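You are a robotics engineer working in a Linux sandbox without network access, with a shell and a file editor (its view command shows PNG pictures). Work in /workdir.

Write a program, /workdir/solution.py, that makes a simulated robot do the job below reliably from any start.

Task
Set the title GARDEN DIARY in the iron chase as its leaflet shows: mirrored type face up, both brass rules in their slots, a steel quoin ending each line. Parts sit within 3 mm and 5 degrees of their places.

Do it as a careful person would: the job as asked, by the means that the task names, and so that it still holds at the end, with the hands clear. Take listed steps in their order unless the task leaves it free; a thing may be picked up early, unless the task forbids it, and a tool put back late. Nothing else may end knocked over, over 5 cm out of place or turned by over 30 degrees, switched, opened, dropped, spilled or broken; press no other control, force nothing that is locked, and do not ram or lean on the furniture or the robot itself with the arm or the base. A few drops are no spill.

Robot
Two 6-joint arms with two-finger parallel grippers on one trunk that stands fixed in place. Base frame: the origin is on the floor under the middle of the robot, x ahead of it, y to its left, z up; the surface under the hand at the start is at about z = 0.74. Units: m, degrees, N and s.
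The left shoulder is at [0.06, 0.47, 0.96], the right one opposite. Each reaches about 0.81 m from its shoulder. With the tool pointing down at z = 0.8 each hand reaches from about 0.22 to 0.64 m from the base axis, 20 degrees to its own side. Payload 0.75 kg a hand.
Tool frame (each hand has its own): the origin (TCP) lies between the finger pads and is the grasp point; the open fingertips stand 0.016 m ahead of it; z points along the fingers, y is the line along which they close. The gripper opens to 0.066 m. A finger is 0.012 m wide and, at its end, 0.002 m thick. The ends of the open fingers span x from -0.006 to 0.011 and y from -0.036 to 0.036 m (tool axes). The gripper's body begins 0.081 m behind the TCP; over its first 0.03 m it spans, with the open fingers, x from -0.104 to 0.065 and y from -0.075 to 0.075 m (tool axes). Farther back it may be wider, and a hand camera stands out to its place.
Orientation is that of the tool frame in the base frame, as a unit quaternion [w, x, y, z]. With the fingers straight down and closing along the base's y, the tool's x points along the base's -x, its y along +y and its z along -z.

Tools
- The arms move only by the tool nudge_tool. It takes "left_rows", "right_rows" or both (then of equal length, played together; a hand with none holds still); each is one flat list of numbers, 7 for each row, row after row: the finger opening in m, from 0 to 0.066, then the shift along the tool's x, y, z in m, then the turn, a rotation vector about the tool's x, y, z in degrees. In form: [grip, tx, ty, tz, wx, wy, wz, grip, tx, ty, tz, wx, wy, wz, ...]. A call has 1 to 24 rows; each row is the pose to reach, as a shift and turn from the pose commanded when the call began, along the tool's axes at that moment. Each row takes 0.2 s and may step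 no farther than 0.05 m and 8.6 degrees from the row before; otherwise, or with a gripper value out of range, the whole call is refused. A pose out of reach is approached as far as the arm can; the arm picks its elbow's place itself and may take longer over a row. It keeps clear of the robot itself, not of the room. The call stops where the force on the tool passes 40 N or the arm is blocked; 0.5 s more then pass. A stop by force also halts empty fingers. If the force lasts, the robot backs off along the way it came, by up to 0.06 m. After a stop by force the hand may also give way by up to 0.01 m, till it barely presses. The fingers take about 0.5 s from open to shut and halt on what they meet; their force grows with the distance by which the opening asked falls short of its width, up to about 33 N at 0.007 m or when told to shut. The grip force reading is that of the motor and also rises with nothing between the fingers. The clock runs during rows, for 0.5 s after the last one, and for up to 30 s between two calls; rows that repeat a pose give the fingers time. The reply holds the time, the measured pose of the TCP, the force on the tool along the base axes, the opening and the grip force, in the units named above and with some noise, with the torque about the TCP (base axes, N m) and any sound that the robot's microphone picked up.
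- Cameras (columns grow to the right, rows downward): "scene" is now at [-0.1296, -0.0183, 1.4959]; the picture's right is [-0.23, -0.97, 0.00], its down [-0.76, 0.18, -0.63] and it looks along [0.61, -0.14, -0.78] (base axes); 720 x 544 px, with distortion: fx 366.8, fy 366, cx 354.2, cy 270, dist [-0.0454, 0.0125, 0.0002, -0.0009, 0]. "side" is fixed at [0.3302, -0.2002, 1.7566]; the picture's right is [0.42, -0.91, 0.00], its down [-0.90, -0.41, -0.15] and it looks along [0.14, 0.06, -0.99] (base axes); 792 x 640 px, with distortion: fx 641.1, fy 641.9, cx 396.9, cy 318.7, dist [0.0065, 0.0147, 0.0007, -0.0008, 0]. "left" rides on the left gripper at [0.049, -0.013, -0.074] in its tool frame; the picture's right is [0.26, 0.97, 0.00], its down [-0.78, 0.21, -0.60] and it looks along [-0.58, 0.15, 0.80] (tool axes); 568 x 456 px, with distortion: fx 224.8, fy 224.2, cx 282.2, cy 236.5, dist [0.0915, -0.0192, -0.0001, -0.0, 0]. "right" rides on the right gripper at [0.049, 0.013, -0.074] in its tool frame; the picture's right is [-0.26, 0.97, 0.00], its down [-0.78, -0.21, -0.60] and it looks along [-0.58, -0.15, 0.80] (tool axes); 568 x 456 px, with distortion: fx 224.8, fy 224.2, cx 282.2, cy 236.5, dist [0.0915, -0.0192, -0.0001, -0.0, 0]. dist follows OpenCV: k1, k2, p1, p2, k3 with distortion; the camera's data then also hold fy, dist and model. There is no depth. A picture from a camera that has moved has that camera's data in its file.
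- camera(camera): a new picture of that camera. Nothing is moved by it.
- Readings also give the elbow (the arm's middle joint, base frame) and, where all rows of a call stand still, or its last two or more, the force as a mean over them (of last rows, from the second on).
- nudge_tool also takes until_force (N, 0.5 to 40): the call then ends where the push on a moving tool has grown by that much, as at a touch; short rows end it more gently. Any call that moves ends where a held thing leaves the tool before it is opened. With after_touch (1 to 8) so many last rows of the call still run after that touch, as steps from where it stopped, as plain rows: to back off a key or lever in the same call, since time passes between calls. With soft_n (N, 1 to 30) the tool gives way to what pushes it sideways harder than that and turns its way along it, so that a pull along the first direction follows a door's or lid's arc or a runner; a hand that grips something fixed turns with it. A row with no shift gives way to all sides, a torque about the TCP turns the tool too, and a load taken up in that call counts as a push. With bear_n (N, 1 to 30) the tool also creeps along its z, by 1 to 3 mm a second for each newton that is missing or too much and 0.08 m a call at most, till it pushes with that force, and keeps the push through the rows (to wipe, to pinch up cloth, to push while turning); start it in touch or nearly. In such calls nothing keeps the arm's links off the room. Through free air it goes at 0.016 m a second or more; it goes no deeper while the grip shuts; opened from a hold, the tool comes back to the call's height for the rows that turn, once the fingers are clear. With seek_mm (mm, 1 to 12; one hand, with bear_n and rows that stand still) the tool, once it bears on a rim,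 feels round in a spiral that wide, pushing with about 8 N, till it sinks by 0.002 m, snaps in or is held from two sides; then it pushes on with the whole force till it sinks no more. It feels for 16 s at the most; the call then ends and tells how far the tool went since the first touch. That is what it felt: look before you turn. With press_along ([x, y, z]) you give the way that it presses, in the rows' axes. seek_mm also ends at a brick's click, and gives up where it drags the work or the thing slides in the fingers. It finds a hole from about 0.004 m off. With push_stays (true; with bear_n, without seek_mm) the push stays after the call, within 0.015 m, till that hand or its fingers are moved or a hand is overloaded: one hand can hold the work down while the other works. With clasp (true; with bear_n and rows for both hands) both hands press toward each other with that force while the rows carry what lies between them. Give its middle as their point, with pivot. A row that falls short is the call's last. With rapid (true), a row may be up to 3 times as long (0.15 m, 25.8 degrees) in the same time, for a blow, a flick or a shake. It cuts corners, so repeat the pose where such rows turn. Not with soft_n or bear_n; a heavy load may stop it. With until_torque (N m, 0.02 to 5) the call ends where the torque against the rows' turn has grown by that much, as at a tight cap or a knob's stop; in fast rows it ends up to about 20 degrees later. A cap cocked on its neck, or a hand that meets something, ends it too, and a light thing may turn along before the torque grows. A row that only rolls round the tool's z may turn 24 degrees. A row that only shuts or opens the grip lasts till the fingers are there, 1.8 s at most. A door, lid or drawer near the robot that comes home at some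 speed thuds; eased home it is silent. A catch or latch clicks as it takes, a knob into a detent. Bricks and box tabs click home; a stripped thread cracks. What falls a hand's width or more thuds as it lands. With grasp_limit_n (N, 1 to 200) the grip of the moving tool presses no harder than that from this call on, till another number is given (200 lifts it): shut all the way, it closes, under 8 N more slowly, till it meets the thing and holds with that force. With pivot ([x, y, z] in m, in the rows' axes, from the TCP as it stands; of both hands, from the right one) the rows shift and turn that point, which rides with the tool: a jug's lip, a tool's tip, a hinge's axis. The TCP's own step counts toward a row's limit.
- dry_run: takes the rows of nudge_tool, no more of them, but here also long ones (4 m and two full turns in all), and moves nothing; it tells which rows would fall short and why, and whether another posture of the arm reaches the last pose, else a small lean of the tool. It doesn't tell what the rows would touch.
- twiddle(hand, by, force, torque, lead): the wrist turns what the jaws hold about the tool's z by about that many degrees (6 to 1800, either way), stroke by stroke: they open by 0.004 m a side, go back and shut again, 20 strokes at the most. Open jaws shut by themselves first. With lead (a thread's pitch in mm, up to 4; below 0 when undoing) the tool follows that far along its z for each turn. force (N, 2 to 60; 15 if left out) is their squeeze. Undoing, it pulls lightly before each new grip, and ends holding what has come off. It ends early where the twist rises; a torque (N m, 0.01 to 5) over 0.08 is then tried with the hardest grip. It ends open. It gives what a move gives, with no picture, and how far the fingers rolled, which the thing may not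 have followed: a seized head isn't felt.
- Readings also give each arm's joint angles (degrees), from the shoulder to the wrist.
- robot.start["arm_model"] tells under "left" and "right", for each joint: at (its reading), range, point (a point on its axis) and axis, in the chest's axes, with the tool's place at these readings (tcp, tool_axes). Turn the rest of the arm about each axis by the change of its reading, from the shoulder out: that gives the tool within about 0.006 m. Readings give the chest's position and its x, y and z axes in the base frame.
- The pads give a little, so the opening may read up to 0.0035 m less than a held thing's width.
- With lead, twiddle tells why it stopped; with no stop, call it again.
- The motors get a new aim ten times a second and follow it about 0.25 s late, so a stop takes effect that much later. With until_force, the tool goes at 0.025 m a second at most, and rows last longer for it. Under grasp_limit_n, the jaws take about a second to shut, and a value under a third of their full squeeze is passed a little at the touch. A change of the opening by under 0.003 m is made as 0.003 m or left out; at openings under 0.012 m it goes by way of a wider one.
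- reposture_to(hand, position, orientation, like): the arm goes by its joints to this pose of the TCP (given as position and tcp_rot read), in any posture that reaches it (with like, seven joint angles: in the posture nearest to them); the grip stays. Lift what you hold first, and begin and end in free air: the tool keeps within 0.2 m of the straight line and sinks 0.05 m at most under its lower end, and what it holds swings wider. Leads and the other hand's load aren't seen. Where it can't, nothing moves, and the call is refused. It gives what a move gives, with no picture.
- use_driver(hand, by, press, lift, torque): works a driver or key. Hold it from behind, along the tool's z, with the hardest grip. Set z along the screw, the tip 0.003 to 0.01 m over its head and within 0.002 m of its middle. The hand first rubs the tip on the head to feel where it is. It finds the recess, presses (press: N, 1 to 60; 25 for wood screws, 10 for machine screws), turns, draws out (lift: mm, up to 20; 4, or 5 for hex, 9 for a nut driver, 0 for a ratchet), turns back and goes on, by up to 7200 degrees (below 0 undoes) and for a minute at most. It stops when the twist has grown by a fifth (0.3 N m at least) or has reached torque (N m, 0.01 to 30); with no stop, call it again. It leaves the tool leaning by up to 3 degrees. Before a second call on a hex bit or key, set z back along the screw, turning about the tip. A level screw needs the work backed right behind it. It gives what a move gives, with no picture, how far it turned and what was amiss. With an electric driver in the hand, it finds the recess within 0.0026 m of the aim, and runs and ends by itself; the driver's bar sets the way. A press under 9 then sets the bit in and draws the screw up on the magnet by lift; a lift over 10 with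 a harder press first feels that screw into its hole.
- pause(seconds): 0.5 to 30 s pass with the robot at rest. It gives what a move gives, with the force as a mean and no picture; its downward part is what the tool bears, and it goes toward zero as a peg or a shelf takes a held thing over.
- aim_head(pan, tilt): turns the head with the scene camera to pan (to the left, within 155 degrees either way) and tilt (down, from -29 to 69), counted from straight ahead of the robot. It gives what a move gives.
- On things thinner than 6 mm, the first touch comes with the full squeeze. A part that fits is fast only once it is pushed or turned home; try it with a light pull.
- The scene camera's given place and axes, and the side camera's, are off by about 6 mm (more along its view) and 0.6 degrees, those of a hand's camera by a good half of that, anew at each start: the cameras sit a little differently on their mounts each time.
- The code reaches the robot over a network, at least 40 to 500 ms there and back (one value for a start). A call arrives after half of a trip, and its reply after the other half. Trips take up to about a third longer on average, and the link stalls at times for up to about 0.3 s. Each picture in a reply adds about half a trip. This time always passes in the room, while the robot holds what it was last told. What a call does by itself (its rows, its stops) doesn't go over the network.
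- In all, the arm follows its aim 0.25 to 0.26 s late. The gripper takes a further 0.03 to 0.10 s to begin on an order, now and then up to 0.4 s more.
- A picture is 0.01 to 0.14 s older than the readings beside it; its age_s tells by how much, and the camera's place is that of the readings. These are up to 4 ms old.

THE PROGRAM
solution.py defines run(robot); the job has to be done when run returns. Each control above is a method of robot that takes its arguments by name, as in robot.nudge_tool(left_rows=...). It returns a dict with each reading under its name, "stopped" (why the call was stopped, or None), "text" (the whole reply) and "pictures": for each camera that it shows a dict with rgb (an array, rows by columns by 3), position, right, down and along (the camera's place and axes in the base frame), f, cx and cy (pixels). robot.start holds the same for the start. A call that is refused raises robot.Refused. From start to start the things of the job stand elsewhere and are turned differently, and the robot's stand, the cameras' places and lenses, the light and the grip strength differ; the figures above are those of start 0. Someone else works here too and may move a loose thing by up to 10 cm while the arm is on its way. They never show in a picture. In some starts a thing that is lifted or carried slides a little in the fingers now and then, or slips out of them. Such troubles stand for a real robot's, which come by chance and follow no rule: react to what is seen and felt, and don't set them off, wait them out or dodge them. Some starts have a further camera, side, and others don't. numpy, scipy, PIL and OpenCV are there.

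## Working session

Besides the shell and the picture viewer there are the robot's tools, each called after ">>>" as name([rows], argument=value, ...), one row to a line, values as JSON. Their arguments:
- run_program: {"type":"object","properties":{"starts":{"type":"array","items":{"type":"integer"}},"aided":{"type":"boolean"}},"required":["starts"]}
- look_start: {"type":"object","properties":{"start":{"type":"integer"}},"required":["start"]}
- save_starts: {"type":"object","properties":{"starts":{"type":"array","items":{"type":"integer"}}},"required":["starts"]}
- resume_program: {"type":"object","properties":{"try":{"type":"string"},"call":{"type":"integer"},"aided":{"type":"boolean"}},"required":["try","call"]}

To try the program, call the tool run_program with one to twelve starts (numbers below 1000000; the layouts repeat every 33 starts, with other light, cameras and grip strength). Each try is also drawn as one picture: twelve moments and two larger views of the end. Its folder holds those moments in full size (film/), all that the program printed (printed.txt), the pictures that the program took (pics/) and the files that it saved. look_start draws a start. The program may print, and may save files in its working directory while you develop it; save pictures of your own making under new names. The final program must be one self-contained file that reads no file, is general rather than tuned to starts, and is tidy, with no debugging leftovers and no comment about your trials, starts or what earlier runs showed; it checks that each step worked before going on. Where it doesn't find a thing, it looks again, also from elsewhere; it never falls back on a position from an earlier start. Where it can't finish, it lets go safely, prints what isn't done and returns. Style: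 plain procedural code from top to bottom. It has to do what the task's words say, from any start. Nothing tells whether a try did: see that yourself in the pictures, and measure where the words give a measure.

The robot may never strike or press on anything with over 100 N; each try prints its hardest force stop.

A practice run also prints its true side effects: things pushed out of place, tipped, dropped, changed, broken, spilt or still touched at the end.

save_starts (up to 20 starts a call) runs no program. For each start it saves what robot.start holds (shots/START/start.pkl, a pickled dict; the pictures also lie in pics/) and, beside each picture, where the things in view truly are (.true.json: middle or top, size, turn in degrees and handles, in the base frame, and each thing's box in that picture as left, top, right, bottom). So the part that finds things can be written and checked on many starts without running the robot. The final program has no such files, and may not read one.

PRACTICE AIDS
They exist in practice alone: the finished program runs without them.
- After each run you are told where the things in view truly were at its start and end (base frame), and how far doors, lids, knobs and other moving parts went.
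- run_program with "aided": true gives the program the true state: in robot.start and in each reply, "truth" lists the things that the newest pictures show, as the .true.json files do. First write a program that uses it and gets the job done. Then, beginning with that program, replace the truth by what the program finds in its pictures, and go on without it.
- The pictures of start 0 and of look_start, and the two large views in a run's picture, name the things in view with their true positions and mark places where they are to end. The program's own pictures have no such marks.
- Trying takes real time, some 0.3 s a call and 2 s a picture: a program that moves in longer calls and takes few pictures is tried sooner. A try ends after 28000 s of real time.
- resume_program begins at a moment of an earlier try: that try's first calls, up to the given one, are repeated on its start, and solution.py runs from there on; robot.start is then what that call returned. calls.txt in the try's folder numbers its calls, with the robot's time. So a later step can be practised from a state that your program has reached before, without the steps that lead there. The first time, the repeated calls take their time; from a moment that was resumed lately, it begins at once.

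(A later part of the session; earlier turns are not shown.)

View /workdir/tmp/a.png

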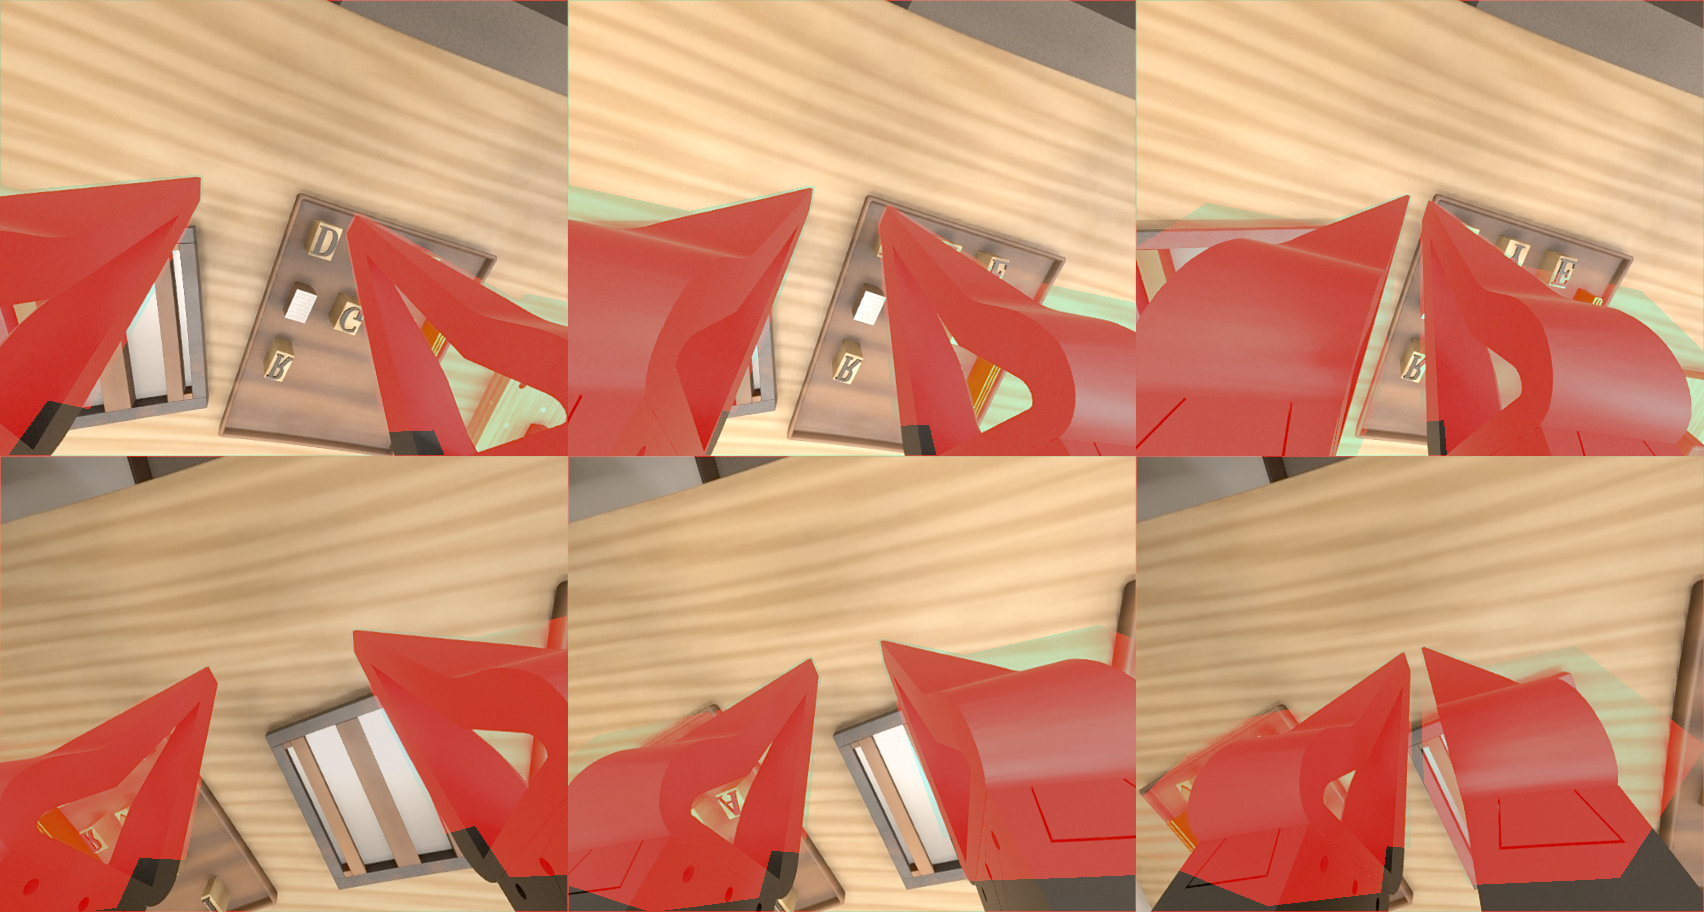

